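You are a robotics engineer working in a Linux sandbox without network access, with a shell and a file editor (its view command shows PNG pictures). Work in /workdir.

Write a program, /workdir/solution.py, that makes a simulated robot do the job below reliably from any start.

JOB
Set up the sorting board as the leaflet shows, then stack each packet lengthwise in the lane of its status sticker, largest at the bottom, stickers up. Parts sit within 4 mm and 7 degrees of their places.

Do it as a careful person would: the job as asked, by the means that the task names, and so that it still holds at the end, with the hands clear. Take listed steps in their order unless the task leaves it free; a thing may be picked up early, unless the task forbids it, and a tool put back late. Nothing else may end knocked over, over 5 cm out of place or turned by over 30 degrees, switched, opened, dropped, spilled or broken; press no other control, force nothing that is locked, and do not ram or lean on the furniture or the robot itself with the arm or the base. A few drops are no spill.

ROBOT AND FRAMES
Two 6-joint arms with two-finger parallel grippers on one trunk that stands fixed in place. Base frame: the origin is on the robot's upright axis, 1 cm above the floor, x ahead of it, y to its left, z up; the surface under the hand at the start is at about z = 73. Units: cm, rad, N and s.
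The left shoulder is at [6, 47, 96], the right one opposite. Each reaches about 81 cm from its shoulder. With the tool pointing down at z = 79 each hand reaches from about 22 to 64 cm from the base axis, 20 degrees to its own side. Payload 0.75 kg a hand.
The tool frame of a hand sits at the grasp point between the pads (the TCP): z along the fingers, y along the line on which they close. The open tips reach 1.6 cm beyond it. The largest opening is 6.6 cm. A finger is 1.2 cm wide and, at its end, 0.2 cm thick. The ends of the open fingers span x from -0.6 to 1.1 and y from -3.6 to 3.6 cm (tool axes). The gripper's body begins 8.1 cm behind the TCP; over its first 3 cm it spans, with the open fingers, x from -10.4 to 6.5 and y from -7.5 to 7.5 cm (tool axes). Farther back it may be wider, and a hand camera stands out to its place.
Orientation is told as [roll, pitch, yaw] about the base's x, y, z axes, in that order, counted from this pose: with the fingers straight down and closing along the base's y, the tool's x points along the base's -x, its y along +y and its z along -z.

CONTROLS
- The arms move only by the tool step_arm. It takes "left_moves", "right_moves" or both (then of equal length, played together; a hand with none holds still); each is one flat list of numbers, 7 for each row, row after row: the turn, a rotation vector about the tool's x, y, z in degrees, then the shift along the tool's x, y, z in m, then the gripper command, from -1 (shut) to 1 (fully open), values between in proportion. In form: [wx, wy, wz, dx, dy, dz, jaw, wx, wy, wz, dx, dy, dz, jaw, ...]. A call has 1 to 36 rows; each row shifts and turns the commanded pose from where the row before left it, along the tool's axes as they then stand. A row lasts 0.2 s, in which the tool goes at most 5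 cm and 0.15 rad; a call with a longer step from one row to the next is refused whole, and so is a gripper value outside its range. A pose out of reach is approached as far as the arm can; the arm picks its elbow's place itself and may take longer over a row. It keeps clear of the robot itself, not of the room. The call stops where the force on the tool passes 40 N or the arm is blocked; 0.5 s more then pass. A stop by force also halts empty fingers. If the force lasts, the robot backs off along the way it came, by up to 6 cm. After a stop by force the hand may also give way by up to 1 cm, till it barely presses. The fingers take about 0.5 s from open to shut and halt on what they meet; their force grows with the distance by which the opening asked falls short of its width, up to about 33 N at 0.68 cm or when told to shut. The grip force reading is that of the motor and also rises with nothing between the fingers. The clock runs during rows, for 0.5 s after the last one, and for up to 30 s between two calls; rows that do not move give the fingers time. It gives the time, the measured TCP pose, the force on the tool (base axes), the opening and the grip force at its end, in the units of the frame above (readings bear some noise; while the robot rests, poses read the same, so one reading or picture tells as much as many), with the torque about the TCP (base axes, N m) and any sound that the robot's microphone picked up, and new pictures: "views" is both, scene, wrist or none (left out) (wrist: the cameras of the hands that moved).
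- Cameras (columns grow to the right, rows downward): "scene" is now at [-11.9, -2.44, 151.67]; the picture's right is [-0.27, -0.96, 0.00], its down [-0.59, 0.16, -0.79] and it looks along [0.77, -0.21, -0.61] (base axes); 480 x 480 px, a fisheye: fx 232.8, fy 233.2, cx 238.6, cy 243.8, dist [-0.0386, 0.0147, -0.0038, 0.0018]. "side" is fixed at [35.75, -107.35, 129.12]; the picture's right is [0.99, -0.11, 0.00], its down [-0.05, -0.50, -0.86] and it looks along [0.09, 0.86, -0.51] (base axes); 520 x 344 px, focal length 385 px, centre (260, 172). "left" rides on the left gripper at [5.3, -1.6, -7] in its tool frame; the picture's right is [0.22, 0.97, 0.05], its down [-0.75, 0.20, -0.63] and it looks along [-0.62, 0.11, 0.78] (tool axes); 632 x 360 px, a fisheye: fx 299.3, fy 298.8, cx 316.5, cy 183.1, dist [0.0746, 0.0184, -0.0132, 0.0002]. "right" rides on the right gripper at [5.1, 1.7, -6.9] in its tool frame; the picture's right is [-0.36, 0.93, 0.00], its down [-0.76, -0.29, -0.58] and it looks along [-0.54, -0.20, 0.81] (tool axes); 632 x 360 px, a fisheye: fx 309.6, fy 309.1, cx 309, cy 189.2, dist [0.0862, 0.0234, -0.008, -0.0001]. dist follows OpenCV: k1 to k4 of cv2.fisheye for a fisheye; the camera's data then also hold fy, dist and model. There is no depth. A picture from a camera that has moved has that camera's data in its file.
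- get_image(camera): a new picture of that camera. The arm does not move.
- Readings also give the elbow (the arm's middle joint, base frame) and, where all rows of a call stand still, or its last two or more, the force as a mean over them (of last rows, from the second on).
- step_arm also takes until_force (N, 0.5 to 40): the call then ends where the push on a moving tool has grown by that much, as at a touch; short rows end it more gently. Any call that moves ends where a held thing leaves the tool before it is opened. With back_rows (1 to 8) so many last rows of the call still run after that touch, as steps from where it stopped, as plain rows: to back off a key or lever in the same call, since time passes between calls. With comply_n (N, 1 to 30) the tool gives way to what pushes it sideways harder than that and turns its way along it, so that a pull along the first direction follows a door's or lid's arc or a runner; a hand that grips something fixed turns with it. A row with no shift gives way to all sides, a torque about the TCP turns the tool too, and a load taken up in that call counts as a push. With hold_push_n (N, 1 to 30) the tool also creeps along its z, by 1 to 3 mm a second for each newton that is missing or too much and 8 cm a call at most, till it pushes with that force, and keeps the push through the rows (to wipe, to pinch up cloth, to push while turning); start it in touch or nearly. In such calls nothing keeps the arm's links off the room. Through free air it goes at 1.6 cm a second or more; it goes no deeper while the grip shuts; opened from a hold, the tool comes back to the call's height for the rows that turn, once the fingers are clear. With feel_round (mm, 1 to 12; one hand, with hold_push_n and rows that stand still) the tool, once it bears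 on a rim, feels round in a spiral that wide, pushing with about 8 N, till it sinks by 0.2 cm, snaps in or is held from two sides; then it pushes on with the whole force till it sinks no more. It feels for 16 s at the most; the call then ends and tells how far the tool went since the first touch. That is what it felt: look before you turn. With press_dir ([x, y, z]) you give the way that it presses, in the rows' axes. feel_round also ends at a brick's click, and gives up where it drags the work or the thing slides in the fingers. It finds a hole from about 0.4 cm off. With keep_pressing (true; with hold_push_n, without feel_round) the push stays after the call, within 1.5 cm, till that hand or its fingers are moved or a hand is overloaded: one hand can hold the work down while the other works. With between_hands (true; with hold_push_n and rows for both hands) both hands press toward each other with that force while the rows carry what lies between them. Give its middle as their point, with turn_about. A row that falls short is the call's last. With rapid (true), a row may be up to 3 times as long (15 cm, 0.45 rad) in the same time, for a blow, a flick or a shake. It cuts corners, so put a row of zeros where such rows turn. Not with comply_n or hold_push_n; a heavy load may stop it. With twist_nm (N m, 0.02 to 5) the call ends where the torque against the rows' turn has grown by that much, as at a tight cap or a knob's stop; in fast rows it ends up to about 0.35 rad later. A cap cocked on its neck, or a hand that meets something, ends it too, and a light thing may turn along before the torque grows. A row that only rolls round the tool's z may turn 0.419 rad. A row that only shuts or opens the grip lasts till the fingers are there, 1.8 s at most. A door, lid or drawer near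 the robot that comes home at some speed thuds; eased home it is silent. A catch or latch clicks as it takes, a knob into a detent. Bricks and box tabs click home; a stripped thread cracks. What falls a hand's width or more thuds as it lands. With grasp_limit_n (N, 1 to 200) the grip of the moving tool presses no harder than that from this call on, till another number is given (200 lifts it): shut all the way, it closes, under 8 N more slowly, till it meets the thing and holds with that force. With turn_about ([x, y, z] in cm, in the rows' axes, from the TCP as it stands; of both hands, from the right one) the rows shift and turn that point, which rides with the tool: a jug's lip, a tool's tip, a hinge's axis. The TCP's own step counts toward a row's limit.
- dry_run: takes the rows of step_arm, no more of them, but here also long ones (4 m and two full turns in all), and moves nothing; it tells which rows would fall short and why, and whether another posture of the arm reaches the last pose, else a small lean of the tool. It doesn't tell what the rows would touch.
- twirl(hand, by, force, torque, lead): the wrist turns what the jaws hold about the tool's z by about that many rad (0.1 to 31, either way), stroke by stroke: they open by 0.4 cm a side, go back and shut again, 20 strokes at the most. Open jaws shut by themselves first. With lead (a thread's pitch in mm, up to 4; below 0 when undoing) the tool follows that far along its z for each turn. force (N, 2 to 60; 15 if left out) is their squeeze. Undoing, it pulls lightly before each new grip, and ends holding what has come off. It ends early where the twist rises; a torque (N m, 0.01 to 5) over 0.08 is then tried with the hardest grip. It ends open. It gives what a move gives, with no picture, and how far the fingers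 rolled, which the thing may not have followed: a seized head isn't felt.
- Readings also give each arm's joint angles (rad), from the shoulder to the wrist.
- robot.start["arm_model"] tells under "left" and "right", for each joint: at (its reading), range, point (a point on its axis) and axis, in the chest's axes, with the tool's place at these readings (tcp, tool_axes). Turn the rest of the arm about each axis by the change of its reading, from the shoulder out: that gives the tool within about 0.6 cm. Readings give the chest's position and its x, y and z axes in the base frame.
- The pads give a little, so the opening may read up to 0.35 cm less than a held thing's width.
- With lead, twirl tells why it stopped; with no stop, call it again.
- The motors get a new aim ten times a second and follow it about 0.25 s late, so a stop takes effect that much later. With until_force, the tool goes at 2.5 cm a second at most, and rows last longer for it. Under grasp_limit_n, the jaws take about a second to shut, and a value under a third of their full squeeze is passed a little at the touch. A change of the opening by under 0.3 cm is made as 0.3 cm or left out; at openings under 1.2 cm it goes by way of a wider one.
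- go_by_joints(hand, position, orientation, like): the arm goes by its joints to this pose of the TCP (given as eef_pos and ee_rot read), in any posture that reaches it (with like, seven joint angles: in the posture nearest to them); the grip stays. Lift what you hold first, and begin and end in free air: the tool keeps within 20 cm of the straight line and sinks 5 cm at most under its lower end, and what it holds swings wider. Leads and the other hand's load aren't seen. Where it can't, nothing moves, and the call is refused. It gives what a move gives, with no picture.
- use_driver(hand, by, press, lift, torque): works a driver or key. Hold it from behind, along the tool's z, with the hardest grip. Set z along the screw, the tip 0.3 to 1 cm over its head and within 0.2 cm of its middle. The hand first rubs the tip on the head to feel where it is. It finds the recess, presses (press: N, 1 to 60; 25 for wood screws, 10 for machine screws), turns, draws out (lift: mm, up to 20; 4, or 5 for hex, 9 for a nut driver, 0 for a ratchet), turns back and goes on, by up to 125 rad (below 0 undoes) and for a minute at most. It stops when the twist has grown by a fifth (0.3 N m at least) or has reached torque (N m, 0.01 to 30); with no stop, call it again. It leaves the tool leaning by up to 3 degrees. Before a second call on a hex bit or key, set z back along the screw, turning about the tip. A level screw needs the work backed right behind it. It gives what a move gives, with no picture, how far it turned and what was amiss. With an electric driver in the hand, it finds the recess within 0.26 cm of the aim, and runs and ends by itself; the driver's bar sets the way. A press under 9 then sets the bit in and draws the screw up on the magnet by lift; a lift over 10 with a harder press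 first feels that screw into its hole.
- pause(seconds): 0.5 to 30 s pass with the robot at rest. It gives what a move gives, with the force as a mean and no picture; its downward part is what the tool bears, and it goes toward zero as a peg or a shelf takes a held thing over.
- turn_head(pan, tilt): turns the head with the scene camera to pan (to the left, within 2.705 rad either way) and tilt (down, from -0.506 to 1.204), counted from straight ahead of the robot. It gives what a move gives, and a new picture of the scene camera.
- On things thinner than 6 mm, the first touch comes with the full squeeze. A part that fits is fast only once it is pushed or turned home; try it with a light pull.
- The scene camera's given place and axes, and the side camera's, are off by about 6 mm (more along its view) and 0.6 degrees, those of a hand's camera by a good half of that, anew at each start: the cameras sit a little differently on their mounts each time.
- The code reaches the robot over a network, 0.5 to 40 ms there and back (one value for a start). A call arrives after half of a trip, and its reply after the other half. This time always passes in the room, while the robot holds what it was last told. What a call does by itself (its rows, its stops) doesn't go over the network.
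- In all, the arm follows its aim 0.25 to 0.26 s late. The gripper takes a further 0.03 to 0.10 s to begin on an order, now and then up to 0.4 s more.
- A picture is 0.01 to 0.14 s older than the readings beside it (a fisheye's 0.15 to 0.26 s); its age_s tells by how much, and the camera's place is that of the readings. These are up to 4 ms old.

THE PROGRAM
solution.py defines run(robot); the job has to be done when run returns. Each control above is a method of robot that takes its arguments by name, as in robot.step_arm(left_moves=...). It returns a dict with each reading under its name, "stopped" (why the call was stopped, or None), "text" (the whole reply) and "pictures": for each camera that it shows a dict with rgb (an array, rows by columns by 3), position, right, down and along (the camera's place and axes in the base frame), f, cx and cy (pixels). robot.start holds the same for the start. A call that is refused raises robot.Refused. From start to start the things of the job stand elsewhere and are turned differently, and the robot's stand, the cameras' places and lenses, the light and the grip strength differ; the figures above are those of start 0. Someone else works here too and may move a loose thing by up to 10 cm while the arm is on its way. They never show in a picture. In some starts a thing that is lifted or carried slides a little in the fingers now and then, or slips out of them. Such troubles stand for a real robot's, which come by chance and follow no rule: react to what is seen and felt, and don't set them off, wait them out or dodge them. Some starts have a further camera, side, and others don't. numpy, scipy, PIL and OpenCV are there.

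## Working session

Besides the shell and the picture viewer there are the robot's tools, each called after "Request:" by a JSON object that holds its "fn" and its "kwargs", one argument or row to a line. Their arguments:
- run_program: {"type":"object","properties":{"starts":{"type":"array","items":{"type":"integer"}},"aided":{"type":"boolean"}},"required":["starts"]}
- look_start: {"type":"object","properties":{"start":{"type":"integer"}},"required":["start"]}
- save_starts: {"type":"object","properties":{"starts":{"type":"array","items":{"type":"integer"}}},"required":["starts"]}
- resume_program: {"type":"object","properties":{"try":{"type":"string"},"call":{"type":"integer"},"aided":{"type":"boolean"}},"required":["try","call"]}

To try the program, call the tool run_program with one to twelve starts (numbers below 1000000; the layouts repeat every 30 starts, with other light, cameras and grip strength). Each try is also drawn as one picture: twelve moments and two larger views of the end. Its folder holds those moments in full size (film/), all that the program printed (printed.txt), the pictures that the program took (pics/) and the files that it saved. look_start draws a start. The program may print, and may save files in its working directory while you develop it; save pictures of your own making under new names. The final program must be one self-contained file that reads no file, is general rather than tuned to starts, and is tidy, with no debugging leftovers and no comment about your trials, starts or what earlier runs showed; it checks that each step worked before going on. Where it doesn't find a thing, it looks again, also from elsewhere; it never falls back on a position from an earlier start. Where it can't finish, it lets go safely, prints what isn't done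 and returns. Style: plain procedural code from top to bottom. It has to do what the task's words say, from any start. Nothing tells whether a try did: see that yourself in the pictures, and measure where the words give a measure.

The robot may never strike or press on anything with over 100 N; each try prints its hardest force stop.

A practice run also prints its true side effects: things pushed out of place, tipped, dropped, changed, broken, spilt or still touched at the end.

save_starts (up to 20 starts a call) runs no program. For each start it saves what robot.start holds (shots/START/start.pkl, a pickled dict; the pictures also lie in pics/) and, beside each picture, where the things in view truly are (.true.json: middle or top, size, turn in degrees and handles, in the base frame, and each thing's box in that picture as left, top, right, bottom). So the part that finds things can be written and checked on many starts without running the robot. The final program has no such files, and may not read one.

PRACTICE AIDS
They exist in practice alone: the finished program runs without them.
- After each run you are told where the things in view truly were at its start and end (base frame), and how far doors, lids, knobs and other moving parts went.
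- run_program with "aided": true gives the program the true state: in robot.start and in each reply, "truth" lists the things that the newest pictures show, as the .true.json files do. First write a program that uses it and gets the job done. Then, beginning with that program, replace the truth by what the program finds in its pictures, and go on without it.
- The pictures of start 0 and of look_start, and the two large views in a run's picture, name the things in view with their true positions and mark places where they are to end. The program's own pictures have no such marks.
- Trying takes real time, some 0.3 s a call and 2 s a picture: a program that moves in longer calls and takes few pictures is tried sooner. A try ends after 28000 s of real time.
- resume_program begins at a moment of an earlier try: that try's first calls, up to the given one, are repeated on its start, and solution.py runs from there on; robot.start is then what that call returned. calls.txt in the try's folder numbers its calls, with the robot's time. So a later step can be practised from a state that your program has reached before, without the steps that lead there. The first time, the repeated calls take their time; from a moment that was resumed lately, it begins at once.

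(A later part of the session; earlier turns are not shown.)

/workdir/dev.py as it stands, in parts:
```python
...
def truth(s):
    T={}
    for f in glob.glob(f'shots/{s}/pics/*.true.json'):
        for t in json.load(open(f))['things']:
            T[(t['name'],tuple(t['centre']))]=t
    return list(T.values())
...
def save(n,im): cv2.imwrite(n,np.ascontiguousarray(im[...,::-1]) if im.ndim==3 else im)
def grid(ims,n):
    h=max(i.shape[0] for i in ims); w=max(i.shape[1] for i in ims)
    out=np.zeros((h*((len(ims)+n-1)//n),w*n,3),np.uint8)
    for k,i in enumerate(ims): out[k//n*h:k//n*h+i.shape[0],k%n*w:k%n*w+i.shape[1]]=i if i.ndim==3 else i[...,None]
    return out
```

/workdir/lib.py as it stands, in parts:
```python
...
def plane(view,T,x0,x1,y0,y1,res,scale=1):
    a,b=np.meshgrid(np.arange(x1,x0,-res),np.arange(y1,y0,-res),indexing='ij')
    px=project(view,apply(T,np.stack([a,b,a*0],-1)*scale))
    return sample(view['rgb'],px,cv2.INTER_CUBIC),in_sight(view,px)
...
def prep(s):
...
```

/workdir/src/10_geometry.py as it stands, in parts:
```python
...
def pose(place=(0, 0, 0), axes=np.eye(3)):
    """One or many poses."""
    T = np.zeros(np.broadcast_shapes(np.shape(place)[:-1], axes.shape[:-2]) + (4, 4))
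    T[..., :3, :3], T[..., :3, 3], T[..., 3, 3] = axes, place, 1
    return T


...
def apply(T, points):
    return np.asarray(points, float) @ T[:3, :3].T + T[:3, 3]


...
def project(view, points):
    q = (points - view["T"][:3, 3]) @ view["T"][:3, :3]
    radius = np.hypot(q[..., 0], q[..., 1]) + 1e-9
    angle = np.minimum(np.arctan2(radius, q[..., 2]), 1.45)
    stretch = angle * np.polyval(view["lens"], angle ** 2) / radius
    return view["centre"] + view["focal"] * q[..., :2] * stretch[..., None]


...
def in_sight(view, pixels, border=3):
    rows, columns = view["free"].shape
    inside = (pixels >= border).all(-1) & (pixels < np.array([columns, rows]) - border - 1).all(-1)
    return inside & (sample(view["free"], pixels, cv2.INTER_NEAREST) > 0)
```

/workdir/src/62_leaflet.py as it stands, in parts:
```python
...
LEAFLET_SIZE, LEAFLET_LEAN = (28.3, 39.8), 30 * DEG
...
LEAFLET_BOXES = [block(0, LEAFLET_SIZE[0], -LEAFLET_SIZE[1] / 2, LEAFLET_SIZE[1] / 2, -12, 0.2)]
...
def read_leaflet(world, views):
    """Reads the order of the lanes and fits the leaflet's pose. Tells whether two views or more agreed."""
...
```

```bash
cd /workdir && cat src/50_calibrate.py src/60_find.py
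```

```text
# ---------------------------------------------------------------- looking and calibrating

SIGHT = np.array([-0.37, 0, 0.93])


def hand_view(world, arm):
    view = make_view(world["robot"].get_image(camera=arm["hand"])["pictures"][arm["hand"]])
    view.update(hand=arm["hand"], read=joints(world, arm) - arm["offsets"], opening=opening(world, arm),
                paint=paints(view["rgb"], arm["white"]))
    return locate_view(arm, view)


def locate_view(arm, view):
    view["T"], view["free"] = arm["camera"], np.ones_like(view["free"])
    blank_out(view, finger_pieces(view["opening"]), 3)
    view["T"] = chain(arm["hand"], view["read"] + arm["offsets"])[0] @ arm["camera"]
    return view


def head_view(world, pan, tilt):
    world["reading"] = world["robot"].turn_head(pan=pan, tilt=tilt)
    world["reading"] = world["robot"].pause(seconds=0.5)
    return make_view(world["robot"].get_image(camera="scene")["pictures"]["scene"])


def find_board(view):
    """Fits the board in a picture of the head: a bright floor between two dark rails."""
    x, y = np.meshgrid(np.arange(20, 95, 0.5), np.arange(-75, 75, 0.5), indexing="ij")
    grey = np.log(sample(view["rgb"], project(view, np.stack([x, y, 0 * x + 75], -1))).min(-1) + 10)
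    a, b = np.meshgrid(np.arange(-20, 20.1, 0.5), np.arange(-26, 26.1, 0.5), indexing="ij")
    guesses = []
    for yaw in np.arange(-21, 22, 3) * DEG:
        along, across = np.abs(a * np.cos(yaw) + b * np.sin(yaw)), np.abs(b * np.cos(yaw) - a * np.sin(yaw))
        floor, rails = (along < 6.5) & (across < 20), (np.abs(along - 9) < 1) & (across < 21)
        score = cv2.filter2D(grey, -1, floor / floor.sum() - rails / rails.sum())
        i = np.argmax(score)
        guesses.append((score.flat[i], pose((x.flat[i], y.flat[i], 74.5), turn(yaw * Z))))
    guesses.sort(key=lambda guess: -guess[0])
    modes = np.diag([0.8, 1.5, 0, 0, 0, 0.03, 0.035])[[0, 1, 5, 6]]
    fits = [fit_edges([view], BOARD_EDGES, T, 0.985, modes, BOARD_BOXES) for _, T in guesses[:3]]
    return max(fits, key=lambda fit: fit["support"])


def viewpoints(world, arm, targets, distances, count, lean):
    """Free tool poses in reach from which the hand's camera sees one of the targets past the fingers."""
    random, many = world["random"], 12 * count
    angles = random.uniform([-180, -lean, -0.7 * lean], [180, 0.5 * lean, 0.7 * lean], (many, 3))
    axes = Rotation.from_euler("ZYX", angles, degrees=True).as_matrix() @ FINGERS_DOWN
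    ahead = arm["camera"][:3, 3] + random.uniform(*distances, (many, 1)) * SIGHT
    poses = pose(random.choice(targets, many) - np.einsum("nij,nj->ni", axes, ahead), axes)
    poses = poses[reachable(arm, poses, 2)][:2 * count]
    boxes = obstacles(world) + arm_boxes(world, world["arms"][OTHER[arm["hand"]]])
    return poses[clearances(gripper_pieces(arm, WIDE), poses, boxes) > 3][:count]


def imagined_view(arm, T):
    return {**arm["lens"], "T": T @ arm["camera"]}


def in_order(world, arm, poses):
    """The poses as a short tour."""
    here, left, tour = joints(world, arm), list(poses), []
    while left:
        tour.append(left.pop(np.argmin(np.abs(solve(arm["hand"], np.array(left)) - here) @ [2, 1, 1, 1, 1, 1])))
        here = solve(arm["hand"], tour[-1])
    return tour


def fit_board_in_view(world, view, shift, angle, others=()):
    """Fits the board as if the hand, and not the board, were off by about that much."""
    board = world["board"]
    modes = modes_about(view["T"][:3, 3] + 5 * Z, board[:3, 3], np.diag([shift] * 3 + [angle] * 3))
    return fit_edges([view], BOARD_EDGES, board, world["scale"], modes, BOARD_BOXES, others)


def sighting(view, fit, floor):
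    """A fit, kept as a pose relative to the camera with a weight for its errors."""
    spread = np.linalg.inv(fit["information"][:6, :6] / 4 + 1e-3 * np.eye(6))
    noise = modes_about(view["T"][:3, 3], fit["T"][:3, 3], np.diag(floor))
    axes = np.kron(np.eye(2), view["T"][:3, :3])
    return {"hand": view["hand"], "read": view["read"], "seen": inverse(view["T"]) @ fit["T"], "scale": fit["scale"],
            "weight": np.linalg.cholesky(np.linalg.inv(spread + noise.T @ noise)).T @ axes}


def calibrate(world):
    """Solves for the board's pose and scale, the joints' offsets and the cameras' mounts."""
    spread = np.r_[2, 2, 1, 0.04, 0.03, ([0.012] * 3 + [0.06] * 3 + [0.4] * 3 + [0.005] * 3) * 2]
    first, first_scale = world["first_board"]

    def unpack(mix):
        x = mix * spread
        arms = {hand: (y[:6], twisted(world["arms"][hand]["mounted"], y[6:])) for hand, y in zip(HANDS, (x[5:17], x[17:]))}
        return twisted(first, np.r_[x[:3], 0, 0, x[3]]), first_scale + x[4], arms

    def errors(mix):
        board, scale, arms = unpack(mix)
        out = []
        for s in world["sightings"]:
            offsets, camera = arms[s["hand"]]
            expected = inverse(camera)
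            if s["read"] is not None:
                expected = expected @ inverse(chain(s["hand"], s["read"] + offsets)[0]) @ board
                expected[:3, 3] *= s["scale"] / scale
            out.append(s["weight"] @ twist_between(s["seen"], expected))
        return np.array(out)

    mix = world["calibration"]
    for limit in (30, 8, 3, 3, 3):
        error = errors(mix)
        weight = np.repeat(1 / (1 + (error ** 2).sum(1) / limit ** 2), 6)
        rate = np.array([(errors(mix + 1e-4 * e) - error).ravel() / 1e-4 for e in np.eye(len(mix))])
        mix = mix - np.linalg.solve((rate * weight) @ rate.T + np.eye(len(mix)), (rate * weight) @ error.ravel() + mix)
    world["calibration"] = mix
    world["board"], world["scale"], arms = unpack(mix)
    for hand in HANDS:
        world["arms"][hand]["offsets"], world["arms"][hand]["camera"] = arms[hand]
    return np.linalg.norm(errors(mix), axis=1)


def sight_fingers(world, arm, views):
    """Measures the camera's place in the hand on the open fingers, in the mean of some pictures."""
    mean = {**views[0], "T": arm["camera"], "read": None, "free": np.ones_like(views[0]["free"]),
            "rgb": np.mean([v["rgb"] for v in views], 0, np.float32)}
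    fit = fit_edges([mean], finger_edges(WIDE), pose(), 1, 0.4 * np.eye(6)[:3])
    if fit["support"] > 0.6:
        world["sightings"] = [s for s in world["sightings"] if s["hand"] != arm["hand"] or s["read"] is not None]
        world["sightings"].append(sighting(mean, fit, [0.01] * 3 + [0.001] * 3))
        calibrate(world)
    arm["lens"].update(T=arm["camera"], free=np.ones_like(mean["free"]))
    blank_out(arm["lens"], finger_pieces(WIDE), 6)


def calibrate_arm(world, arm):
    """Looks at the board from postures that differ as much as they can. Gives the views."""
    targets = apply(world["board"], [(-2, y, 0) for y in range(-15, 16, 3)])
    poses = viewpoints(world, arm, targets, (21, 34), 250, 45)
    postures = solve(arm["hand"], poses) * [2.5, 1, 1, 1.5, 1.5, 0.6]
    nearest = np.linalg.norm(postures - np.median(postures, 0), axis=1)
    index, nearest, views, good = nearest.argmin(), np.full(len(poses), np.inf), [], 0
    for _ in range(16):
        travel(world, arm, poses[index])
        views.append(hand_view(world, arm))
        if good < 2:
            sight_fingers(world, arm, views)
        view = locate_view(arm, views[-1])
        fit = fit_board_in_view(world, view, *((0.4, 0.02) if good > 2 else (0.9, 0.055)))
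        if fit["support"] > 0.55 and fit["count"] > 150:
            world["sightings"].append(sighting(view, fit, [0.02] * 3 + [0.001] * 3))
            misfit = calibrate(world)
            good = sum(m < 5 for m, s in zip(misfit, world["sightings"]) if s["hand"] == arm["hand"]) - 1
        if good >= 9:
            break
        nearest = np.minimum(nearest, np.linalg.norm(postures - postures[index], axis=1))
        index = nearest.argmax()
    sight_fingers(world, arm, views)
    return views if good >= 5 else []


def balance_white(world, arm, views):
    """Takes the board's floor for white, and reads the views' paints anew."""
    floor = apply(world["board"], [(x, y, 0) for x in range(-6, 7, 2) for y in range(-18, 17, 2)])
    seen = [sample(view["rgb"], project(view, floor))[in_sight(view, project(view, floor))] for view in views]
    arm["white"] = np.median(np.concatenate(seen), 0)
    for view in views:
        view["paint"] = paints(view["rgb"], arm["white"])


def survey(world, arm, spots, times, most):
    """Takes pictures until the hand's camera has seen each spot that many times."""
    poses, sees = viewpoints(world, arm, spots, (27, 40), 300, 30), []
    for T in poses:
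        view = imagined_view(arm, T)
        ray = view["T"][:3, 3] - spots
        sees.append(in_sight(view, project(view, spots), 10) & (unit(ray)[:, 2] > 0.6))
    wanted, chosen, fresh = np.full(len(spots), float(times)), [], np.ones(len(poses))
    while len(poses) and len(chosen) < most and (np.dot(sees, wanted) * fresh).max() > 0.01 * len(spots):
        index = np.argmax(np.dot(sees, wanted ** 2) * fresh)
        chosen.append(poses[index])
        wanted = np.maximum(wanted - sees[index], 0)
        fresh *= np.linalg.norm((poses - poses[index])[:, :3] @ arm["camera"][:, 3], axis=1) > 7
    views = []
    for T in in_order(world, arm, chosen):
        travel(world, arm, T)
        views.append(hand_view(world, arm))
    return views


def survey_table(world):
    spots = apply(world["board"], [(x, y, 2) for x in range(-30, 25, 3) for y in range(-57, 58, 3)
                                   if abs(y) > 20 or x < 10])
    views = []
    for hand, arm in world["arms"].items():
        park(world, world["arms"][OTHER[hand]])
        views += survey(world, arm, spots[spots[:, 1] * SIDE[hand] > -2], 4, 12)
    return views


def get_bearings(world):
    """Finds the board and calibrates both arms on it. Gives the views, or none if that failed."""
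    for arm in world["arms"].values():
        park(world, arm)
    for pan, tilt in ((0, 0.9), (0.3, 0.8), (-0.3, 1.0)):
        fit = find_board(head_view(world, pan, tilt))
        if fit["support"] > 0.4:
            break
    else:
        return []
    world["board"], world["scale"] = world["first_board"] = fit["T"], fit["scale"]
    world["leaflet"], views = placed(LEAFLET_BOXES, leaflet_behind(fit["T"] @ pose(-2.5 * X)), 1.3), []
    for arm in sorted(world["arms"].values(), key=lambda arm: -SIDE[arm["hand"]] * fit["T"][1, 3]):
        taken = [locate_view(arm, view) for view in calibrate_arm(world, arm)]
        if not taken:
            return []
        balance_white(world, arm, taken)
        views += taken
        park(world, arm)
    return [locate_view(world["arms"][view["hand"]], view) for view in views]


def make_world(robot):
    world = {"robot": robot, "reading": robot.start, "board": pose((55, 0, 75)), "scale": 1.0, "parts": make_parts(),
             "leaflet": [], "racks": [], "order": None, "surveyed": False, "sightings": [], "calibration": np.zeros(29),
             "random": np.random.default_rng(1)}
    world["arms"] = {hand: make_arm(world, hand) for hand in HANDS}
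    return world


# ---------------------------------------------------------------- finding parts

CELL = 0.5


def paints(rgb, white):
    """The paint of each pixel, by its hue: an index into COLOURS, PLAIN or BROWN."""
    r, g, b = np.moveaxis(np.log(cv2.GaussianBlur(rgb, (0, 0), 0.8) * (white.mean() / white) + 8), -1, 0)
    hue, depth = np.arctan2(b - g, r - g) / DEG, np.hypot(r - g, b - g)
    out = np.full(hue.shape, PLAIN, np.uint8)
    for paint, low, high, least in ((BROWN, -85, -38, 0.17), (0, -100, -73.5, 0.52), (1, 110, 175, 0.3),
                                    (2, -170, -115, 0.28), (3, -32, 25, 0.35)):
        out[(hue > low) & (hue < high) & (depth > least)] = paint
    return out


def gather_evidence(views, low, high):
    """For each cell of a block of space: the share of views that show each paint there, and the
    strength and doubled direction of the level edges on which the views agree."""
    x, y, levels = (np.arange(a, b, CELL) for a, b in zip(low, high))
    floor = np.stack(np.meshgrid(x, y, [0.0], indexing="ij"), -1)[:, :, 0]
    fine = (3 * len(y), 3 * len(x))
    votes = np.zeros((len(levels), len(x), len(y), 8), np.float32)
    relief = np.zeros((len(levels),) + fine[::-1], np.float32)
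    for view in views:
        grey = np.log(view["rgb"].mean(2, np.float32) + 15)
        detail = np.tanh((cv2.GaussianBlur(grey, (0, 0), 0.8) - cv2.GaussianBlur(grey, (0, 0), 2.5)) / 0.05)
        for i, z in enumerate(levels):
            ray = view["T"][:3, 3] - floor - z * Z
            pixels = project(view, floor + z * Z).astype(np.float32)
            weight = np.float32(in_sight(view, pixels) * np.clip(unit(ray)[..., 2] - 0.45, 0, 0.35))
            votes[i] += np.eye(8, dtype=np.float32)[cv2.remap(view["paint"], pixels, None, 0)] * weight[..., None]
            relief[i] += (cv2.remap(detail, cv2.resize(pixels, fine), None, cv2.INTER_LINEAR)
                          * cv2.resize(cv2.erode(weight, None), fine))
    for i in range(len(levels)):
        total = votes[i].sum(-1) + 0.1
        votes[i] /= total[..., None]
        dx, dy = np.gradient(cv2.GaussianBlur(relief[i] / cv2.resize(total + 0.3, fine), (0, 0), 0.7))
        tensor = cv2.GaussianBlur(np.dstack([dy * dy - dx * dx, -2 * dx * dy, dx * dx + dy * dy]), (0, 0), 1.5)
        votes[i, ..., 6:] = (tensor[..., :2] / (tensor[..., 2:] + 0.08 ** 2))[1::3, 1::3]
    return {"low": np.array(low), "cells": np.ascontiguousarray(votes.transpose(1, 2, 0, 3))}


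def likeness(evidence, part, axes, places):
    """How well the evidence agrees with the part in each of many poses."""
    cells, edges, skin = evidence["cells"], part["edges"][::len(part["edges"]) // 70], part["skin"]

    def cells_of(rows):
        spots = np.tensordot(axes, rows[:, :3] * evidence["scale"], (2, 1)) + (places - evidence["low"])[..., None]
        return 8 * np.ravel_multi_index(np.moveaxis((spots / CELL + 0.5).astype(int), 1, 0), cells.shape[:3], "clip")

    index, (u, v) = cells_of(edges), np.moveaxis(np.tensordot(axes[:, :2], edges[:, 3:6], (2, 1)), 1, 0)
    score = (cells.take(index + 6) * (u * u - v * v) + cells.take(index + 7) * 2 * u * v).mean(1)
    if not part["colour"]:
        return score
    upward = np.maximum(axes[:, 2] @ skin[:, 3:6].T, part["kind"] == "sign")
    weight = skin[:, 7] * np.maximum(upward + 0.4 * (skin[:, 7] > 0), 0)
    agreement = (cells.take(cells_of(skin) + skin[:, 6].astype(int)) * weight).sum(1)
    return 0.6 * score + agreement / np.maximum(weight, 0).sum(1)


def resting(world, part, axes):
    """How high the part's origin lies above its lowest corner, for one or many orientations."""
    points = np.concatenate([corners(box) for box in part["boxes"]]) * world["scale"]
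    return -(axes[..., 2, :] @ points.T).min(-1)


def guess_poses(world, evidence, part, rests, rough):
    """Likely poses, best first: on the table, or (rough) also tilted and on top of other things."""
    random, cells, count = np.random.default_rng(2), evidence["cells"], 3000 if part["colour"] else 20000
    skin = part["skin"]
    rows = skin[(skin[:, 7] > 0) & (skin[:, 6] != PLAIN)] if part["colour"] else part["edges"]
    floor = table_height(world) + RACK_PLATE * (part["kind"] == "sign") / 2
    axes = Rotation.from_euler("z", random.uniform(-np.pi, np.pi, count)).as_matrix() @ random.choice(rests, count)
    tilts = random.normal(size=(count, 3)) * [0.25, 0.25, 0] * rough * (random.random((count, 1)) < 0.6)
    axes = Rotation.from_rotvec(tilts).as_matrix() @ axes
    upward = axes[:, 2] @ rows[:, 3:6].T * (part["kind"] == "packet")
    anchor = rows[(upward + 0.3 * random.random(upward.shape)).argmax(1)]
    lever = np.einsum("nij,nj->ni", axes, anchor[:, :3] * world["scale"])
    channel = anchor[:, 6].astype(int) if part["colour"] else np.full(count, 6)
    places = np.zeros((count, 3))
    for c in np.unique(channel):
        chance = (evidence["open"] * (cells[..., c] if c < 6 else np.linalg.norm(cells[..., 6:], axis=-1)) ** 4).ravel()
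        picks = np.searchsorted(np.cumsum(chance, dtype=float)[:-1], random.random((channel == c).sum()) * chance.sum())
        places[channel == c] = evidence["low"] + CELL * np.transpose(np.unravel_index(picks, cells.shape[:3]))
    places -= lever
    for stride, keep in ((1.0, 60), (0.7, 40), (0.5, 30), (0.3, 20), (0.2, 20), (0, 12)):
        lowest = floor + resting(world, part, axes)
        places[:, 2] = np.maximum(places[:, 2], lowest) if rough else lowest
        score = likeness(evidence, part, axes, places)
        best, left = [], np.argsort(-score)[:2000]
        while len(best) < keep and len(left):
            best.append(left[0])
            apart = (np.linalg.norm(places[left] - places[left[0]], axis=1)
                     + np.linalg.norm(axes[left] - axes[left[0]], axis=1) @ [0, part["kind"] == "packet", 2])
            left = left[apart > 1.5]
        if not stride:
            return [(score[i], pose(places[i], axes[i])) for i in best]
        noise = random.normal(size=(len(best), 40, 6)) * stride * [1, 1, rough, 0.15 * rough, 0.15 * rough, 0.15]
        noise[:, 0] = 0
        places = np.repeat(places[best], 40, 0) + noise[..., :3].reshape(-1, 3)
        axes = Rotation.from_rotvec(noise[..., 3:].reshape(-1, 3)).as_matrix() @ np.repeat(axes[best], 40, 0)


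def paint_match(world, views, part, T, others):
    """The share of the part's visible skin that shows the right paint."""
    skin, right, seen = part["skin"][part["skin"][:, 7] > 0], 0, 1e-6
    points = apply(T, skin[:, :3] * world["scale"])
    for view in views:
        pixels, eye = project(view, points), view["T"][:3, 3]
        facing = (unit(eye - points) * (skin[:, 3:6] @ T[:3, :3].T)).sum(1)
        weight = skin[:, 7] * np.maximum(facing - 0.1, 0) * in_sight(view, pixels) * ~hidden(eye, points, others)
        right += weight @ (sample(view["paint"], pixels, cv2.INTER_NEAREST) == skin[:, 6])
        seen += weight.sum()
    return right / seen


def best_views(world, views, part, T, others, count=6):
    def worth(view):
        _, points, _, _, _ = edges_in_view(view, part["edges"][::5], T, world["scale"], part["opaque"], others)
        return len(points) / np.linalg.norm(view["T"][:3, 3] - T[:3, 3]) ** 1.5

    return sorted(views, key=worth, reverse=True)[:count]


def screens(world, part, T):
    """The opaque boxes that may hide some of a part in this pose."""
    boxes = placed(BOARD_BOXES[1:], world["board"], world["scale"])
    for other in world["parts"]:
        if other is not part and other["T"] is not None:
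            boxes += placed(other["opaque"], other["T"], world["scale"])
    near = gaps(apply(T, CORNERS * 2 * part["size"])[None], boxes)[0] < 12
    return [box for box, keep in zip(boxes, near) if keep]


def fit_part(world, views, part, T, spread):
    """Fits a part's edges about a pose; "score" tells how well its edges and its paints agree."""
    others = screens(world, part, T)
    views = best_views(world, views, part, T, others)
    fit = fit_edges(views, part["edges"], T, world["scale"], np.diag(spread), part["opaque"], others)
    fit["paint"] = paint_match(world, views, part, fit["T"], others) if part["colour"] else 0.85
    fit["score"] = fit["support"] * fit["paint"] * (fit["count"] > 25)
    return fit


def is_vacant(world, part, T):
    core = apply(T, (CORNERS + Z / 2) * part["size"] * world["scale"])
    return gaps(core[None], kit_boxes(world, part)).min() > -0.9


def mark_open(world, evidence):
    """Notes which cells lie off all the things that are known."""
    shape = evidence["cells"].shape[:3]
    evidence.update(scale=world["scale"], open=np.ones(shape, bool))
    for box in kit_boxes(world):
        span = (corners((box[0], box[1] + 1.2)) - evidence["low"]) / CELL
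        window = tuple(slice(*np.clip([int(a), int(b) + 2], 0, n)) for a, b, n in zip(span.min(0), span.max(0), shape))
        spots = evidence["low"] + CELL * np.moveaxis(np.mgrid[window], 0, -1)
        evidence["open"][window] &= (np.abs(apply(inverse(box[0]), spots)) > box[1] / 2 + [0.6, 0.6, 0.3]).any(-1)


def find_part(world, views, evidence, part, fallen=False):
    """The best fit of a part in the evidence, or None."""
    mark_open(world, evidence)
    guesses = guess_poses(world, evidence, part, part["rests"] if fallen else part["rests"][:1], fallen)
    guesses = [guess for guess in guesses if is_vacant(world, part, guess[1])]
    tilt = 0.06 if fallen else 0.004
    fits = [{**fit_part(world, views, part, T, [0.3, 0.3, 0.2, tilt, tilt, 0.06]), "likeness": score}
            for score, T in guesses[:4] if score > max(0.25, 0.75 * guesses[0][0])]
    return max(fits, key=lambda fit: fit["score"], default=None)
```

```bash
cd /workdir && cat src/62_leaflet.py src/64_stock.py src/70_plan.py; echo ------; cat lib.py; echo -----; cat dbg0.py; echo ----; cat dbg4.py; echo ----; cat m15.py; echo; cat dev.py
```

```text
# ---------------------------------------------------------------- the leaflet
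# Its frame lies in the middle of its lower edge, with x up the sheet and z out of it. The plan
# is its dark picture of the finished board from above.

LEAFLET_SIZE, LEAFLET_LEAN = (28.3, 39.8), 30 * DEG
PLAN_MIDDLE, PLAN_SIZE, PLAN_LANES = np.array([6.0, -14.3, 0]), (3.95, 8.55), (2.95, 0.95, -1.05, -3.05)
LEAFLET_BOXES = [block(0, LEAFLET_SIZE[0], -LEAFLET_SIZE[1] / 2, LEAFLET_SIZE[1] / 2, -12, 0.2)]


def leaflet_edges():
    sheet = np.concatenate(outline(LEAFLET_SIZE[0] / 2, -LEAFLET_SIZE[1] / 2, LEAFLET_SIZE[1] / 2, 0, 1))[::3]
    plan = np.concatenate(outline(PLAN_SIZE[0] / 2, -PLAN_SIZE[1] / 2, PLAN_SIZE[1] / 2, 0, -1))
    sheet[:, 0] += LEAFLET_SIZE[0] / 2
    plan[:, :3] += PLAN_MIDDLE
    return np.r_[sheet, plan]


def leaflet_behind(board):
    return board @ pose((12, 0, 0.5 - PLATE), turn((LEAFLET_LEAN - np.pi / 2) * Y))


def read_plan(view, sheet):
    """Looks for the plan near a plane. Gives its place in that plane and the lanes' colours, or None."""
    spots = np.stack(np.meshgrid(np.arange(-2, 14, 0.1), np.arange(-32, 4, 0.1), [0], indexing="ij"), -1)[:, :, 0]
    pixels = project(view, apply(sheet, spots))
    shown = in_sight(view, pixels).astype(np.float32)
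    grey = np.log(sample(view["rgb"], pixels).mean(-1) + 15)
    inner, outer = [(round(10 * PLAN_SIZE[1]) + rim, round(10 * PLAN_SIZE[0]) + rim) for rim in (0, 12)]
    darkness = (cv2.blur(grey, outer) - cv2.blur(grey, inner)) * (cv2.blur(shown, outer) > 0.99)
    middle = spots[np.unravel_index(darkness.argmax(), darkness.shape)]
    patch = np.array([(x, y, 0) for x in np.linspace(-0.9, 0, 7) for y in np.linspace(-0.45, 0.45, 9)])
    seen = sample(view["paint"], project(view, apply(sheet, [middle + y * Y + patch for y in PLAN_LANES])), 0)
    shares = (seen[..., None] == np.arange(len(COLOURS))).mean(1) + 0.3 * (seen == BROWN).mean(1)[:, None] * [1, 0, 0, 0]
    if darkness.max() > 0.15 and shares.max(1).min() > 0.1 and len(set(shares.argmax(1))) == len(COLOURS):
        return middle, tuple(COLOURS[i] for i in shares.argmax(1))
    return None


def read_leaflet(world, views):
    """Reads the order of the lanes and fits the leaflet's pose. Tells whether two views or more agreed."""
    sheet = leaflet_behind(world["board"])
    facing = [(unit(view["T"][:3, 3] - apply(sheet, PLAN_MIDDLE)) @ sheet[:3, 2], view) for view in views]
    views = [view for cosine, view in sorted(facing, key=lambda pair: -pair[0]) if cosine > 0.45]
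    readings = [reading for reading in (read_plan(view, sheet) for view in views) if reading]
    orders = [order for _, order in readings]
    order = max(orders, key=orders.count, default=None)
    if orders.count(order) < max(2, 0.7 * len(orders)):
        return False
    guess = sheet @ pose(np.median([middle - PLAN_MIDDLE for middle, _ in readings[:3]], 0) * Y)
    fit = fit_edges(views[:10], leaflet_edges(), guess, 1.0, np.diag([1.2, 1.0, 0.1, 0, 0.01, 0.07, 0.025]))
    world["order"] = order
    if fit["support"] > 0.5:
        world["leaflet"] = placed(LEAFLET_BOXES, fit["T"], fit["scale"])
    return True


# ---------------------------------------------------------------- taking stock

def table_evidence(world, views):
    middle, height = world["board"][:3, 3], table_height(world)
    return gather_evidence(views, (middle[0] - 35, middle[1] - 58, height), (middle[0] + 28, middle[1] + 58, height + 6.7))


def take_stock(world):
    """Calibrates, reads the leaflet and finds the parts. Tells whether the work can begin."""
    views = get_bearings(world)
    if not views:
        return False
    views += survey_table(world)
    if not read_leaflet(world, views):
        return False
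    evidence = table_evidence(world, views)
    for part in world["parts"]:
        fit = find_part(world, views, evidence, part)
        if fit and fit["score"] > 0.25:
            part["T"] = fit["T"]
    world["surveyed"] = True
    return True


# ---------------------------------------------------------------- planning grasps
# A hold is one arm's grasp of a part at one place: "grasp" is the tool's pose in the part's frame,
# "tool" its pose in the room (rolled off the grasp where reach demands it), "cost" its risk.

HOVER, REGRASP_COST = 6.0, 2.5


def list_grasps(world, part, T):
    """The pinches on the side of the part that is uppermost in this pose: poses, widths and costs."""
    inward = max((X, Y, Z, -X, -Y, -Z), key=lambda axis: -T[2, :3] @ axis)
    grasps = []
    for (B, size), closing in zip(placed([part["boxes"][0], part["boxes"][-1]], pose(), world["scale"]), (X, Z)):
        if inward @ closing:
            continue
        along, thickness = np.cross(closing, inward), abs(size @ inward)
        span = abs(size @ along) / 2 - 1.0
        depths = [d for d in (1.0, 1.5, 2.0) if d < thickness - 0.9]
        if part["kind"] == "divider" and closing[2]:
            depths = [0.8]
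        for lean, offset, depth, flip in itertools.product(np.arange(-60, 61, 7.5) * DEG, np.linspace(-span, span, 9),
                                                           depths or [thickness - 0.06], (1, -1)):
            ahead = np.cos(lean) * inward + np.sin(lean) * along
            axes = np.array([flip * (np.cos(lean) * along - np.sin(lean) * inward), flip * closing, ahead]).T
            tip = B[:3, 3] + offset * along + (depth - thickness / 2) * inward
            cost = 0.03 * offset ** 2 + 0.3 * (offset / span) ** 2 + 0.6 * (2 - depth) ** 2 + 0.7 * lean ** 2
            grasps.append((pose(tip - axes @ TIP, axes), size @ closing, cost))
    return [np.array(column) for column in zip(*grasps)]


def jaw_gap(width, roll=0.0):
    """The least opening with which the fingers pass down or up beside a part."""
    return min(width + (0.7 if width > 1 else 1.2) + 2.2 * abs(roll), WIDE)


def pose_costs(arm, tools, widths, boxes, roll=0.0):
    """The risk of working at each tool pose: infinite out of reach or without room."""
    costs = np.full(len(tools), np.inf)
    usable = reachable(arm, tools, 0.5) & (tools[:, 2, 2] < -0.45)
    usable[usable] = reachable(arm, shifted(tools[usable], HOVER * Z))
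    for width in np.unique(widths[usable]):
        some = usable & (widths == width)
        room = clearances(gripper_pieces(arm, jaw_gap(width, roll)), tools[some], boxes)
        costs[some] = np.where(room > -0.15, 3 * np.exp(-room / 0.3) + 0.5 * np.exp(-room), np.inf)
        costs[some] += 0.2 * sum(~reachable(arm, tools[some], spare) for spare in (1.2, 2, 3))
    return costs


def list_holds(world, part, T, grasps, taking):
    """For each arm and grasp, the best hold for taking the part from a pose or for leaving it there."""
    poses, widths, own_costs = grasps
    boxes, holds = obstacles(world, part), {}
    usual = {"packet": 9, "sign": 15, "divider": 12}[part["kind"]] * DEG * (1 if taking else 0.6)
    rolls = np.array([0, 0.5, -0.5, 1, -1, 1.5, -1.5, 2, -2, 2.5, -2.5]) * usual
    for arm in world["arms"].values():
        body = np.array([corners(box) for box in body_boxes(arm)])
        best = np.where(clearances(body, poses, placed(part["boxes"], pose(), world["scale"])) > 0.8, np.inf, -1)
        for roll in rolls if taking or part["kind"] == "packet" else rolls[:1]:
            index = np.flatnonzero(best > (roll / usual) ** 2 + 0.5)
            if taking:
                level = unit(np.cross(Z, (T @ poses[index])[:, :3, 1]))
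                tilt = Rotation.from_rotvec(roll * level).as_matrix()
                tools = pose((T @ poses[index] @ pose(PINCH))[:, :3, 3], tilt @ (T @ poses[index])[:, :3, :3]) @ pose(-PINCH)
            else:
                edge = np.sign(roll) * part["size"][0] * world["scale"] / 2 * X
                tools = T @ about(edge, turn(roll * Y)) @ poses[index]
            costs = pose_costs(arm, tools, widths[index], boxes, roll) + (roll / usual) ** 2 + 0.5 * bool(roll)
            for i, tool_pose, cost in zip(index, tools, costs):
                if cost < best[i]:
                    best[i] = cost
                    holds[arm["hand"], i] = {"hand": arm["hand"], "grasp": poses[i], "width": widths[i], "roll": roll,
                                             "tool": tool_pose, "cost": cost + own_costs[i] / 2}
    return holds


------
import glob as _g
for _f in sorted(_g.glob('/workdir/src/[0-9]*.py')): exec(compile(open(_f).read(),_f,'exec'))
from dev import truth,start,save,grid
import pickle,json,glob,time
np.set_printoptions(precision=3,suppress=True,linewidth=170)
def draw(view,items,s=2,flip=True,gamma=0.7,label=None):
    im=(255*(view['rgb']/255)**gamma).astype(np.uint8); im[view['free']==0]//=np.array([1,2,2],np.uint8)
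    im=cv2.resize(im,None,fx=s,fy=s,interpolation=cv2.INTER_CUBIC)
    for px,col in items:
        for u in (px+.5)*s-.5:
            u=np.round(u).astype(int)
            if 0<=u[0]<im.shape[1] and 0<=u[1]<im.shape[0]: im[u[1]:u[1]+1+(s>1),u[0]:u[0]+1+(s>1)]=col
    im=np.ascontiguousarray(im[::-1,::-1]) if flip else im
    if label: cv2.putText(im,label,(5,18),0,0.55,(255,255,0),2)
    return im
def plane(view,T,x0,x1,y0,y1,res,scale=1):
    a,b=np.meshgrid(np.arange(x1,x0,-res),np.arange(y1,y0,-res),indexing='ij')
    px=project(view,apply(T,np.stack([a,b,a*0],-1)*scale))
    return sample(view['rgb'],px,cv2.INTER_CUBIC),in_sight(view,px)
def log(s):
    return pickle.load(open(sorted(glob.glob(f'/workdir/runs/*_start{s}/log.pkl'))[-1],'rb'))
def prep(s):
    L=log(s); w=L['w']; V=L['views']+L['cal']
    g=apply(w['board'],np.stack(np.meshgrid(np.linspace(-6,6,8),np.linspace(-18,16,20),[0]),-1).reshape(-1,3))
    for h in HANDS:
        c=np.median([np.median(sample(v['rgb'],project(v,g))[in_sight(v,project(v,g))],0) for v in L['cal'] if v['hand']==h],0)
        w['arms'][h]['white']=c
        for v in V+L['leaf']:
            if v['hand']==h: v['paint']=paints(v['rgb'],c)
    return L,w,V
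-----
import pickle,time,glob,os
_o=open('o.txt','w',buffering=1)
np.set_printoptions(precision=2,suppress=True,linewidth=200)
def say(*a): print(*a,file=_o)
def checkpoint(w):
    r={k:v for k,v in w['reading'].items() if k not in('pictures','truth')}
    pickle.dump({**w,'robot':None,'reading':r},open('ck_%.2f.pkl'%r['t'],'wb'))
def restore(robot):
    t=robot.start['t']
    if t<1: return None
    F=glob.glob('/workdir/runs/*/ck_*.pkl'); f=min(F,key=lambda f:abs(float(f.split('ck_')[1][:-4])-t))
    w=pickle.load(open(f,'rb')); say('restored',f,t,np.subtract(w['reading']['left_eef_pos'],robot.start['left_eef_pos'])); w['robot']=robot; w['reading']=robot.start
    return w
----
def run(robot):
    w=restore(robot); a=w['arms']['left']
    P=pose((42,5,88),turn(-25*DEG*Y)@FINGERS_DOWN)
    for mode in ('joints','rows1','rows6','force','tiny'):
        travel(w,a,P); q=joints(w,a)-a['offsets']; aim=q-lag(q,1); R=[]; t0=w['reading']['t']; C=[]
        for i in range(14):
            d=.002 if mode!='tiny' or i<3 else .0002
            if mode=='joints':
                aim=aim+d; A=chain('left',aim)[0]; a['aim']=A
                w['reading']=robot.go_by_joints(hand='left',position=A[:3,3].tolist(),orientation=Rotation.from_matrix(A[:3,:3]@FINGERS_DOWN).as_euler('xyz').tolist(),like=list(w['reading']['left_joint angles']))
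            else:
                n=6 if mode=='rows6' else 1; play(w,a,[chain('left',aim+d*(j+1)/n)[0] for j in range(n)],**({'until_force':30} if mode=='force' else {})); aim=aim+d
            q=joints(w,a)-a['offsets']; R.append((q-aim-lag(q,1))*1e3); C.append(twist_between(a['aim'],read_pose(w,'left'))[:3]*10)
        R=np.array(R)[3:]; C=np.array(C)[3:]; say(mode,'dt %.1f'%((w['reading']['t']-t0)/14),'mean',R.mean(0),'sd',R.std(0),'step sd',np.diff(R,axis=0).std(0),'mm',np.diff(C,axis=0).std(0))
----
from lib import *
import sys,os
CN={'done':'green','pending':'yellow','process':'blue','problem':'red'}
def fake(s):
    S=start(s)
    class R: start=S
    w=make_world(R); tr=truth(s)
    B=pickle.load(open('boards.pkl','rb')) if os.path.exists('boards.pkl') else {}
    if s not in B: B[s]=find_board(make_view(S['pictures']['scene']))['T']; pickle.dump(B,open('boards.pkl','wb'))
    d=[t for t in tr if 'divider' in t['name']]; k=d[0]['size'][1]/17.7; th=d[0]['foot_top_z'][0]
    w['scale']=k; w['board']=B[s].copy(); e=np.array(S['pictures']['scene']['position']); w['board'][:3,3]=e+(B[s][:3,3]-e)*(th+PLATE*k-e[2])/(B[s][2,3]-e[2]); w['surveyed']=True; w['order']=COLOURS
    w['leaflet']=placed(LEAFLET_BOXES,leaflet_behind(w['board']),1); N={p['name']:p for p in w['parts']}; n=0
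    for t in tr:
        W=t['name'].split(); T=pose((*t['centre'][:2],t['foot_top_z'][0]),turn(Z*t['yaw']*DEG))
        if W[-1]=='divider':
            n+=1
            if n<5: N['divider %d'%n]['T']=T
        elif W[-1]=='sign': N[W[0]+' sign']['T']=T@pose(axes=turn(Z*np.pi/2))
        else: N['%s %s packet'%(W[0],CN[W[-2]])]['T']=T
    return w
def desc(h,T):
    g=h['grasp']; tip=apply(g,TIP); return '%s c%.1f l%.0f s%.1f z%.1f r%.0f'%(h['hand'][0],h['cost'],np.arcsin(g[1,2])/DEG,tip[1],tip[2],h['roll']/DEG)
if __name__=='__main__':
  for s in range(int(sys.argv[1]),int(sys.argv[2])):
    w=fake(s); k=w['scale']; P=w['parts']; H={c:0 for c in COLOURS}; t0=time.time(); out=[]
    for i,p in enumerate(P[15:]+P[11:15]+P[:11]):
        if p['kind']=='divider': G=pose((0,SLOTS[i]*k,0),turn(-Z*np.pi/2))
        elif p['kind']=='sign': G=pose((POCKET_X*k,LANES[COLOURS.index(p['colour'])]*k,0))
        else: G=pose((0,LANES[COLOURS.index(p['colour'])]*k,H[p['colour']]),turn(-Z*np.pi/2)); H[p['colour']]+=p['size'][2]*k
        G=w['board']@G; gr=list_grasps(w,p,G)
        for tag,T,tk in (('pick',p['T'],True),('place',G,False)):
            if T is None: continue
            hs=list_holds(w,p,T,gr,tk); b=min(hs.values(),key=lambda h:h['cost'],default=None)
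            if b is None or b['cost']>3: out.append('%s %s: %s'%(tag,p['name'].replace(' packet',''),desc(b,T) if b else 'NONE'))
        p['T']=G
    print(s,w['board'][:2,3].round(),'%.2f %.0fs'%(k,time.time()-t0),' | '.join(out),flush=True)

import json,glob,pickle,numpy as np,cv2
def truth(s):
    T={}
    for f in glob.glob(f'shots/{s}/pics/*.true.json'):
        for t in json.load(open(f))['things']:
            T[(t['name'],tuple(t['centre']))]=t
    return list(T.values())
def start(s): return pickle.load(open(f'shots/{s}/start.pkl','rb'))
def proj(c,P):
    P=np.asarray(P,float); R=np.array([c['right'],c['down'],c['along']])
    q=(P-np.array(c['position']))@R.T
    if c.get('model')=='fisheye':
        r=np.hypot(q[...,0],q[...,1])+1e-12; th=np.arctan2(r,q[...,2]); k=c['dist']
        d=th*(1+k[0]*th**2+k[1]*th**4+k[2]*th**6+k[3]*th**8)/r
    else: d=1/q[...,2]
    return np.stack([c['cx']+c['f']*d*q[...,0],c['cy']+c.get('fy',c['f'])*d*q[...,1]],-1)
def ortho(c,z,x0,x1,y0,y1,res):
    X,Y=np.meshgrid(np.arange(x1,x0,-res),np.arange(y1,y0,-res),indexing='ij')
    uv=proj(c,np.stack([X,Y,X*0+z],-1)).astype(np.float32)
    return cv2.remap(c['rgb'],uv[...,0],uv[...,1],cv2.INTER_CUBIC)
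def save(n,im): cv2.imwrite(n,np.ascontiguousarray(im[...,::-1]) if im.ndim==3 else im)
def grid(ims,n):
    h=max(i.shape[0] for i in ims); w=max(i.shape[1] for i in ims)
    out=np.zeros((h*((len(ims)+n-1)//n),w*n,3),np.uint8)
    for k,i in enumerate(ims): out[k//n*h:k//n*h+i.shape[0],k%n*w:k%n*w+i.shape[1]]=i if i.ndim==3 else i[...,None]
    return out
```

View /workdir/start0/pics/000_scene.png

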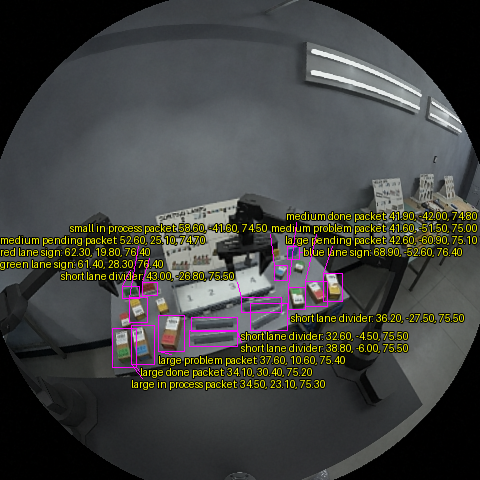

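View /workdir/start0/pics/000_side.png

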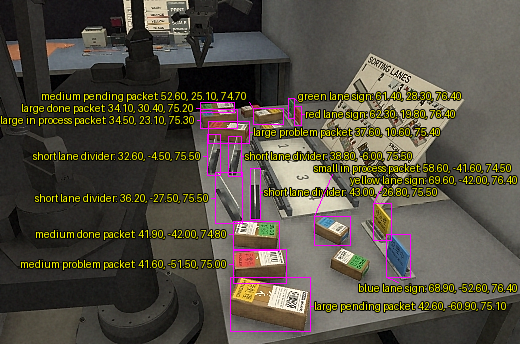

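```bash
cd /workdir && ls -t v | head -100 | tr '\n' ' '; ls runs; cat m11.py; python3 -c "
from dev import *
for t in truth(0): print(t)
" | head -20
```

```text
a.png b.png c.png 002_start1
004_start0
005_start1
005_start14
005_start5
006_start3
006_start6
007_start2
007_start8
008_start4
008_start6
009_start0
010_start0
011_start0
012_start0
from lib import *
import sys
for s in map(int,sys.argv[1:]):
    L,w,V=prep(s); w['parts']=make_parts(); t0=time.time()
    c=w['board'][:3,3]; ev=gather_evidence(V,(c[0]-36,c[1]-58,table_height(w)),(c[0]+28,c[1]+58,table_height(w)+6.7)); print('start',s,time.time()-t0)
    for p in w['parts']:
        t0=time.time(); f=find_part(w,V,ev,p)
        if f is None: print(p['name'],None); continue
        p['T']=f['T']; print('%-22s'%p['name'],f['T'][:2,3].round(1),'z %.2f yaw %.0f like %.2f sup %.2f paint %.2f n %d  %.1fs'%(f['T'][2,3]-table_height(w),heading(f['T'])/DEG,f['likeness'],f['support'],f['paint'],f['count'],time.time()-t0))
    pickle.dump(w,open(f'world{s}.pkl','wb'))
    C=ev['cells'][::-1,::-1]; pal=np.array([(255,255,0),(0,100,255),(0,200,0),(255,0,0),(90,90,90),(170,110,40)])
    im=[(C[:,:,i,:6]@pal).astype(np.uint8) for i in (6,9)]+[(np.linalg.norm(C[:,:,i,6:],axis=-1)*255).astype(np.uint8) for i in (0,10)]
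    save('v/a.png',cv2.resize(grid(im,2),None,fx=3,fy=3,interpolation=0))
{'name': 'short lane divider', 'centre': [32.6, -4.5, 75.5], 'size': [2.4, 17.3, 4.9], 'yaw': -7.0, 'tilt': 0, 'foot_top_z': [73.0, 77.9], 'box': [106, -19, 245, 45]}
{'name': 'short lane divider', 'centre': [36.2, -27.5, 75.5], 'size': [2.4, 17.3, 4.9], 'yaw': 16.0, 'tilt': 0, 'foot_top_z': [73.0, 77.9], 'box': [10, 8, 100, 57]}
{'name': 'short lane divider', 'centre': [38.8, -6.0, 75.5], 'size': [2.4, 17.3, 4.9], 'yaw': -8.0, 'tilt': 0, 'foot_top_z': [73.0, 77.9], 'box': [102, 24, 231, 88]}
{'name': 'short lane divider', 'centre': [43.0, -26.8, 75.5], 'size': [2.4, 17.3, 4.9], 'yaw': -5.0, 'tilt': 0, 'foot_top_z': [73.0, 77.9], 'box': [14, 43, 114, 100]}
{'name': 'yellow lane sign', 'centre': [69.6, -42.0, 76.4], 'size': [6.3, 0.5, 5.7], 'yaw': 96.0, 'tilt': 0, 'foot_top_z': [73.5, 79.2]}
{'name': 'blue lane sign', 'centre': [68.9, -52.6, 76.4], 'size': [6.3, 0.5, 5.7], 'yaw': -82.0, 'tilt': 0, 'foot_top_z': [73.5, 79.2]}
{'name': 'green lane sign', 'centre': [61.4, 28.3, 76.4], 'size': [6.3, 0.5, 5.7], 'yaw': -83.0, 'tilt': 0, 'foot_top_z': [73.5, 79.2], 'box': [346, 205, 384, 228]}
{'name': 'red lane sign', 'centre': [62.3, 19.8, 76.4], 'size': [6.3, 0.5, 5.7], 'yaw': 98.0, 'tilt': 0, 'foot_top_z': [73.5, 79.2], 'box': [298, 202, 334, 224]}
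{'name': 'large done packet', 'centre': [34.1, 30.4, 75.2], 'size': [5.5, 12.3, 4.3], 'yaw': -82.0, 'tilt': 0, 'foot_top_z': [73.0, 77.3], 'box': [396, 16, 470, 116]}
{'name': 'large problem packet', 'centre': [37.6, 10.6, 75.4], 'size': [5.3, 12.8, 4.7], 'yaw': -107.0, 'tilt': 0, 'foot_top_z': [73.0, 77.7], 'box': [243, 8, 320, 114]}
{'name': 'large in process packet', 'centre': [34.5, 23.1, 75.3], 'size': [5.2, 12.5, 4.5], 'yaw': -80.0, 'tilt': 0, 'foot_top_z': [73.0, 77.5], 'box': [353, 6, 413, 108]}
{'name': 'large pending packet', 'centre': [42.6, -60.9, 75.1], 'size': [5.4, 13.1, 4.1], 'yaw': -111.0, 'tilt': 0, 'foot_top_z': [73.0, 77.1], 'box': [-52, 26, -14, 105]}
{'name': 'medium pending packet', 'centre': [52.6, 25.1, 74.7], 'size': [4.8, 10.2, 3.3], 'yaw': 109.0, 'tilt': 0, 'foot_top_z': [73.0, 76.4], 'box': [342, 134, 376, 196]}
{'name': 'medium problem packet', 'centre': [41.6, -51.5, 75.0], 'size': [4.7, 9.9, 3.9], 'yaw': -89.0, 'tilt': 0, 'foot_top_z': [73.0, 77.0], 'box': [-49, 23, 7, 100]}
{'name': 'medium done packet', 'centre': [41.9, -42.0, 74.8], 'size': [4.9, 9.3, 3.5], 'yaw': 77.0, 'tilt': 0, 'foot_top_z': [73.0, 76.6], 'box': [-20, 26, 34, 100]}
{'name': 'small in process packet', 'centre': [58.6, -41.6, 74.5], 'size': [4.0, 6.9, 2.9], 'yaw': -137.0, 'tilt': 0, 'foot_top_z': [73.0, 76.0], 'box': [22, 122, 47, 143]}
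```

```bash
cd /workdir && cat > m16.py <<'EOF'
from lib import *
import sys
s=int(sys.argv[1])
L,w,V=prep(s); w=pickle.load(open(f'world{s}.pkl','rb'))
ims=[]
for p in w['parts'][11:15]:
    T=p['T']; vs=sorted([v for v in V if in_sight(v,project(v,T[None,:3,3]),40)[0]],key=lambda v:np.linalg.norm(v['T'][:3,3]-T[:3,3]))[:3]
    for v in vs:
        u=project(v,T[None,:3,3]+Z)[0].astype(int); im=np.pad(v['rgb'],((80,80),(80,80),(0,0)))[u[1]+20:u[1]+140,u[0]+5:u[0]+155]
        ims.append(cv2.resize((255*(im/255)**.7).astype(np.uint8),None,fx=2.5,fy=2.5,interpolation=cv2.INTER_CUBIC)[::-1,::-1])
save('v/a.png',grid(ims,3))
EOF
python3 m16.py 2
```

```text
(no output)
```

View /workdir/v/a.png

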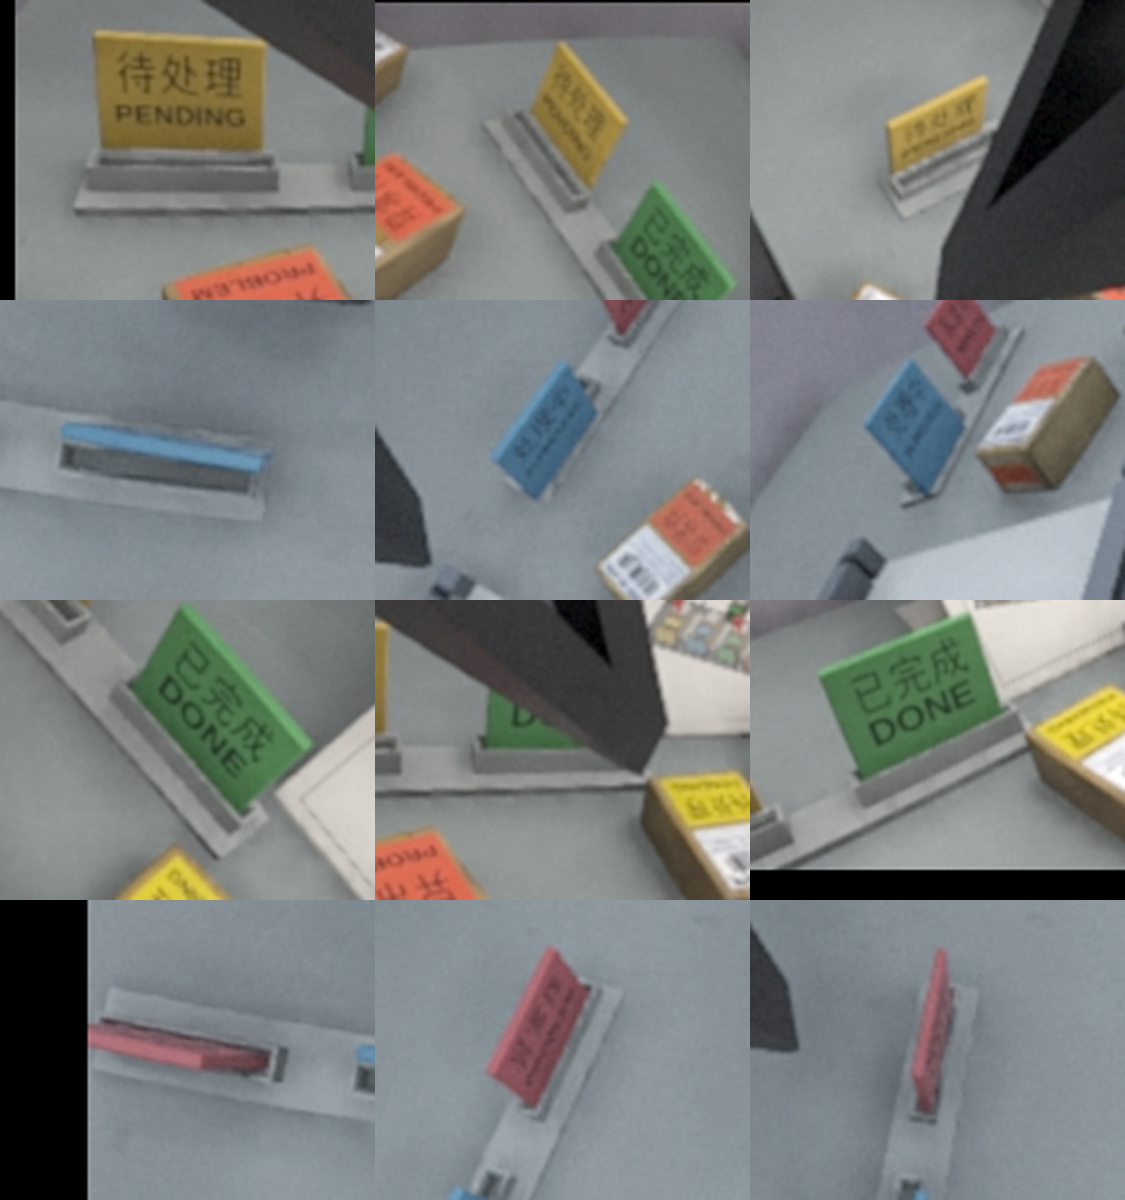

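```bash
cd /workdir && cat > m17.py <<'EOF'
from lib import *
import sys
s=int(sys.argv[1])
L,w,V=prep(s)
print(len(L['leaf']))
VV=V+L['leaf']
w.setdefault('order',None)
print(read_leaflet(w,VV),w['order'])
B,size=w['leaflet'][0]; k=size[0]/LEAFLET_SIZE[0]; T=B@pose(-LEAFLET_BOXES[0][0][:3,3]*k)
c=apply(T,[[14,0,0]])
acc=0;W=0
for v in VV:
    im,m=plane(v,T,-1,29,-21,21,0.033,k)
    a,b=np.meshgrid(np.arange(29,-1,-0.033),np.arange(21,-21,-0.033),indexing='ij')
    P=apply(T,np.stack([a,b,a*0],-1)*k); d=v['T'][:3,3]-P; r=np.linalg.norm(d,axis=-1); wt=m*(np.maximum(d@T[:3,2],0)/r/r**2*400)**6
    acc=acc+im*wt[...,None]; W=W+wt
save('v/a.png',np.clip(acc/(W[...,None]+1e-12)*1.2,0,255).astype(np.uint8))
EOF
python3 m17.py 2
```

```text
2
True ('yellow', 'blue', 'green', 'red')
```

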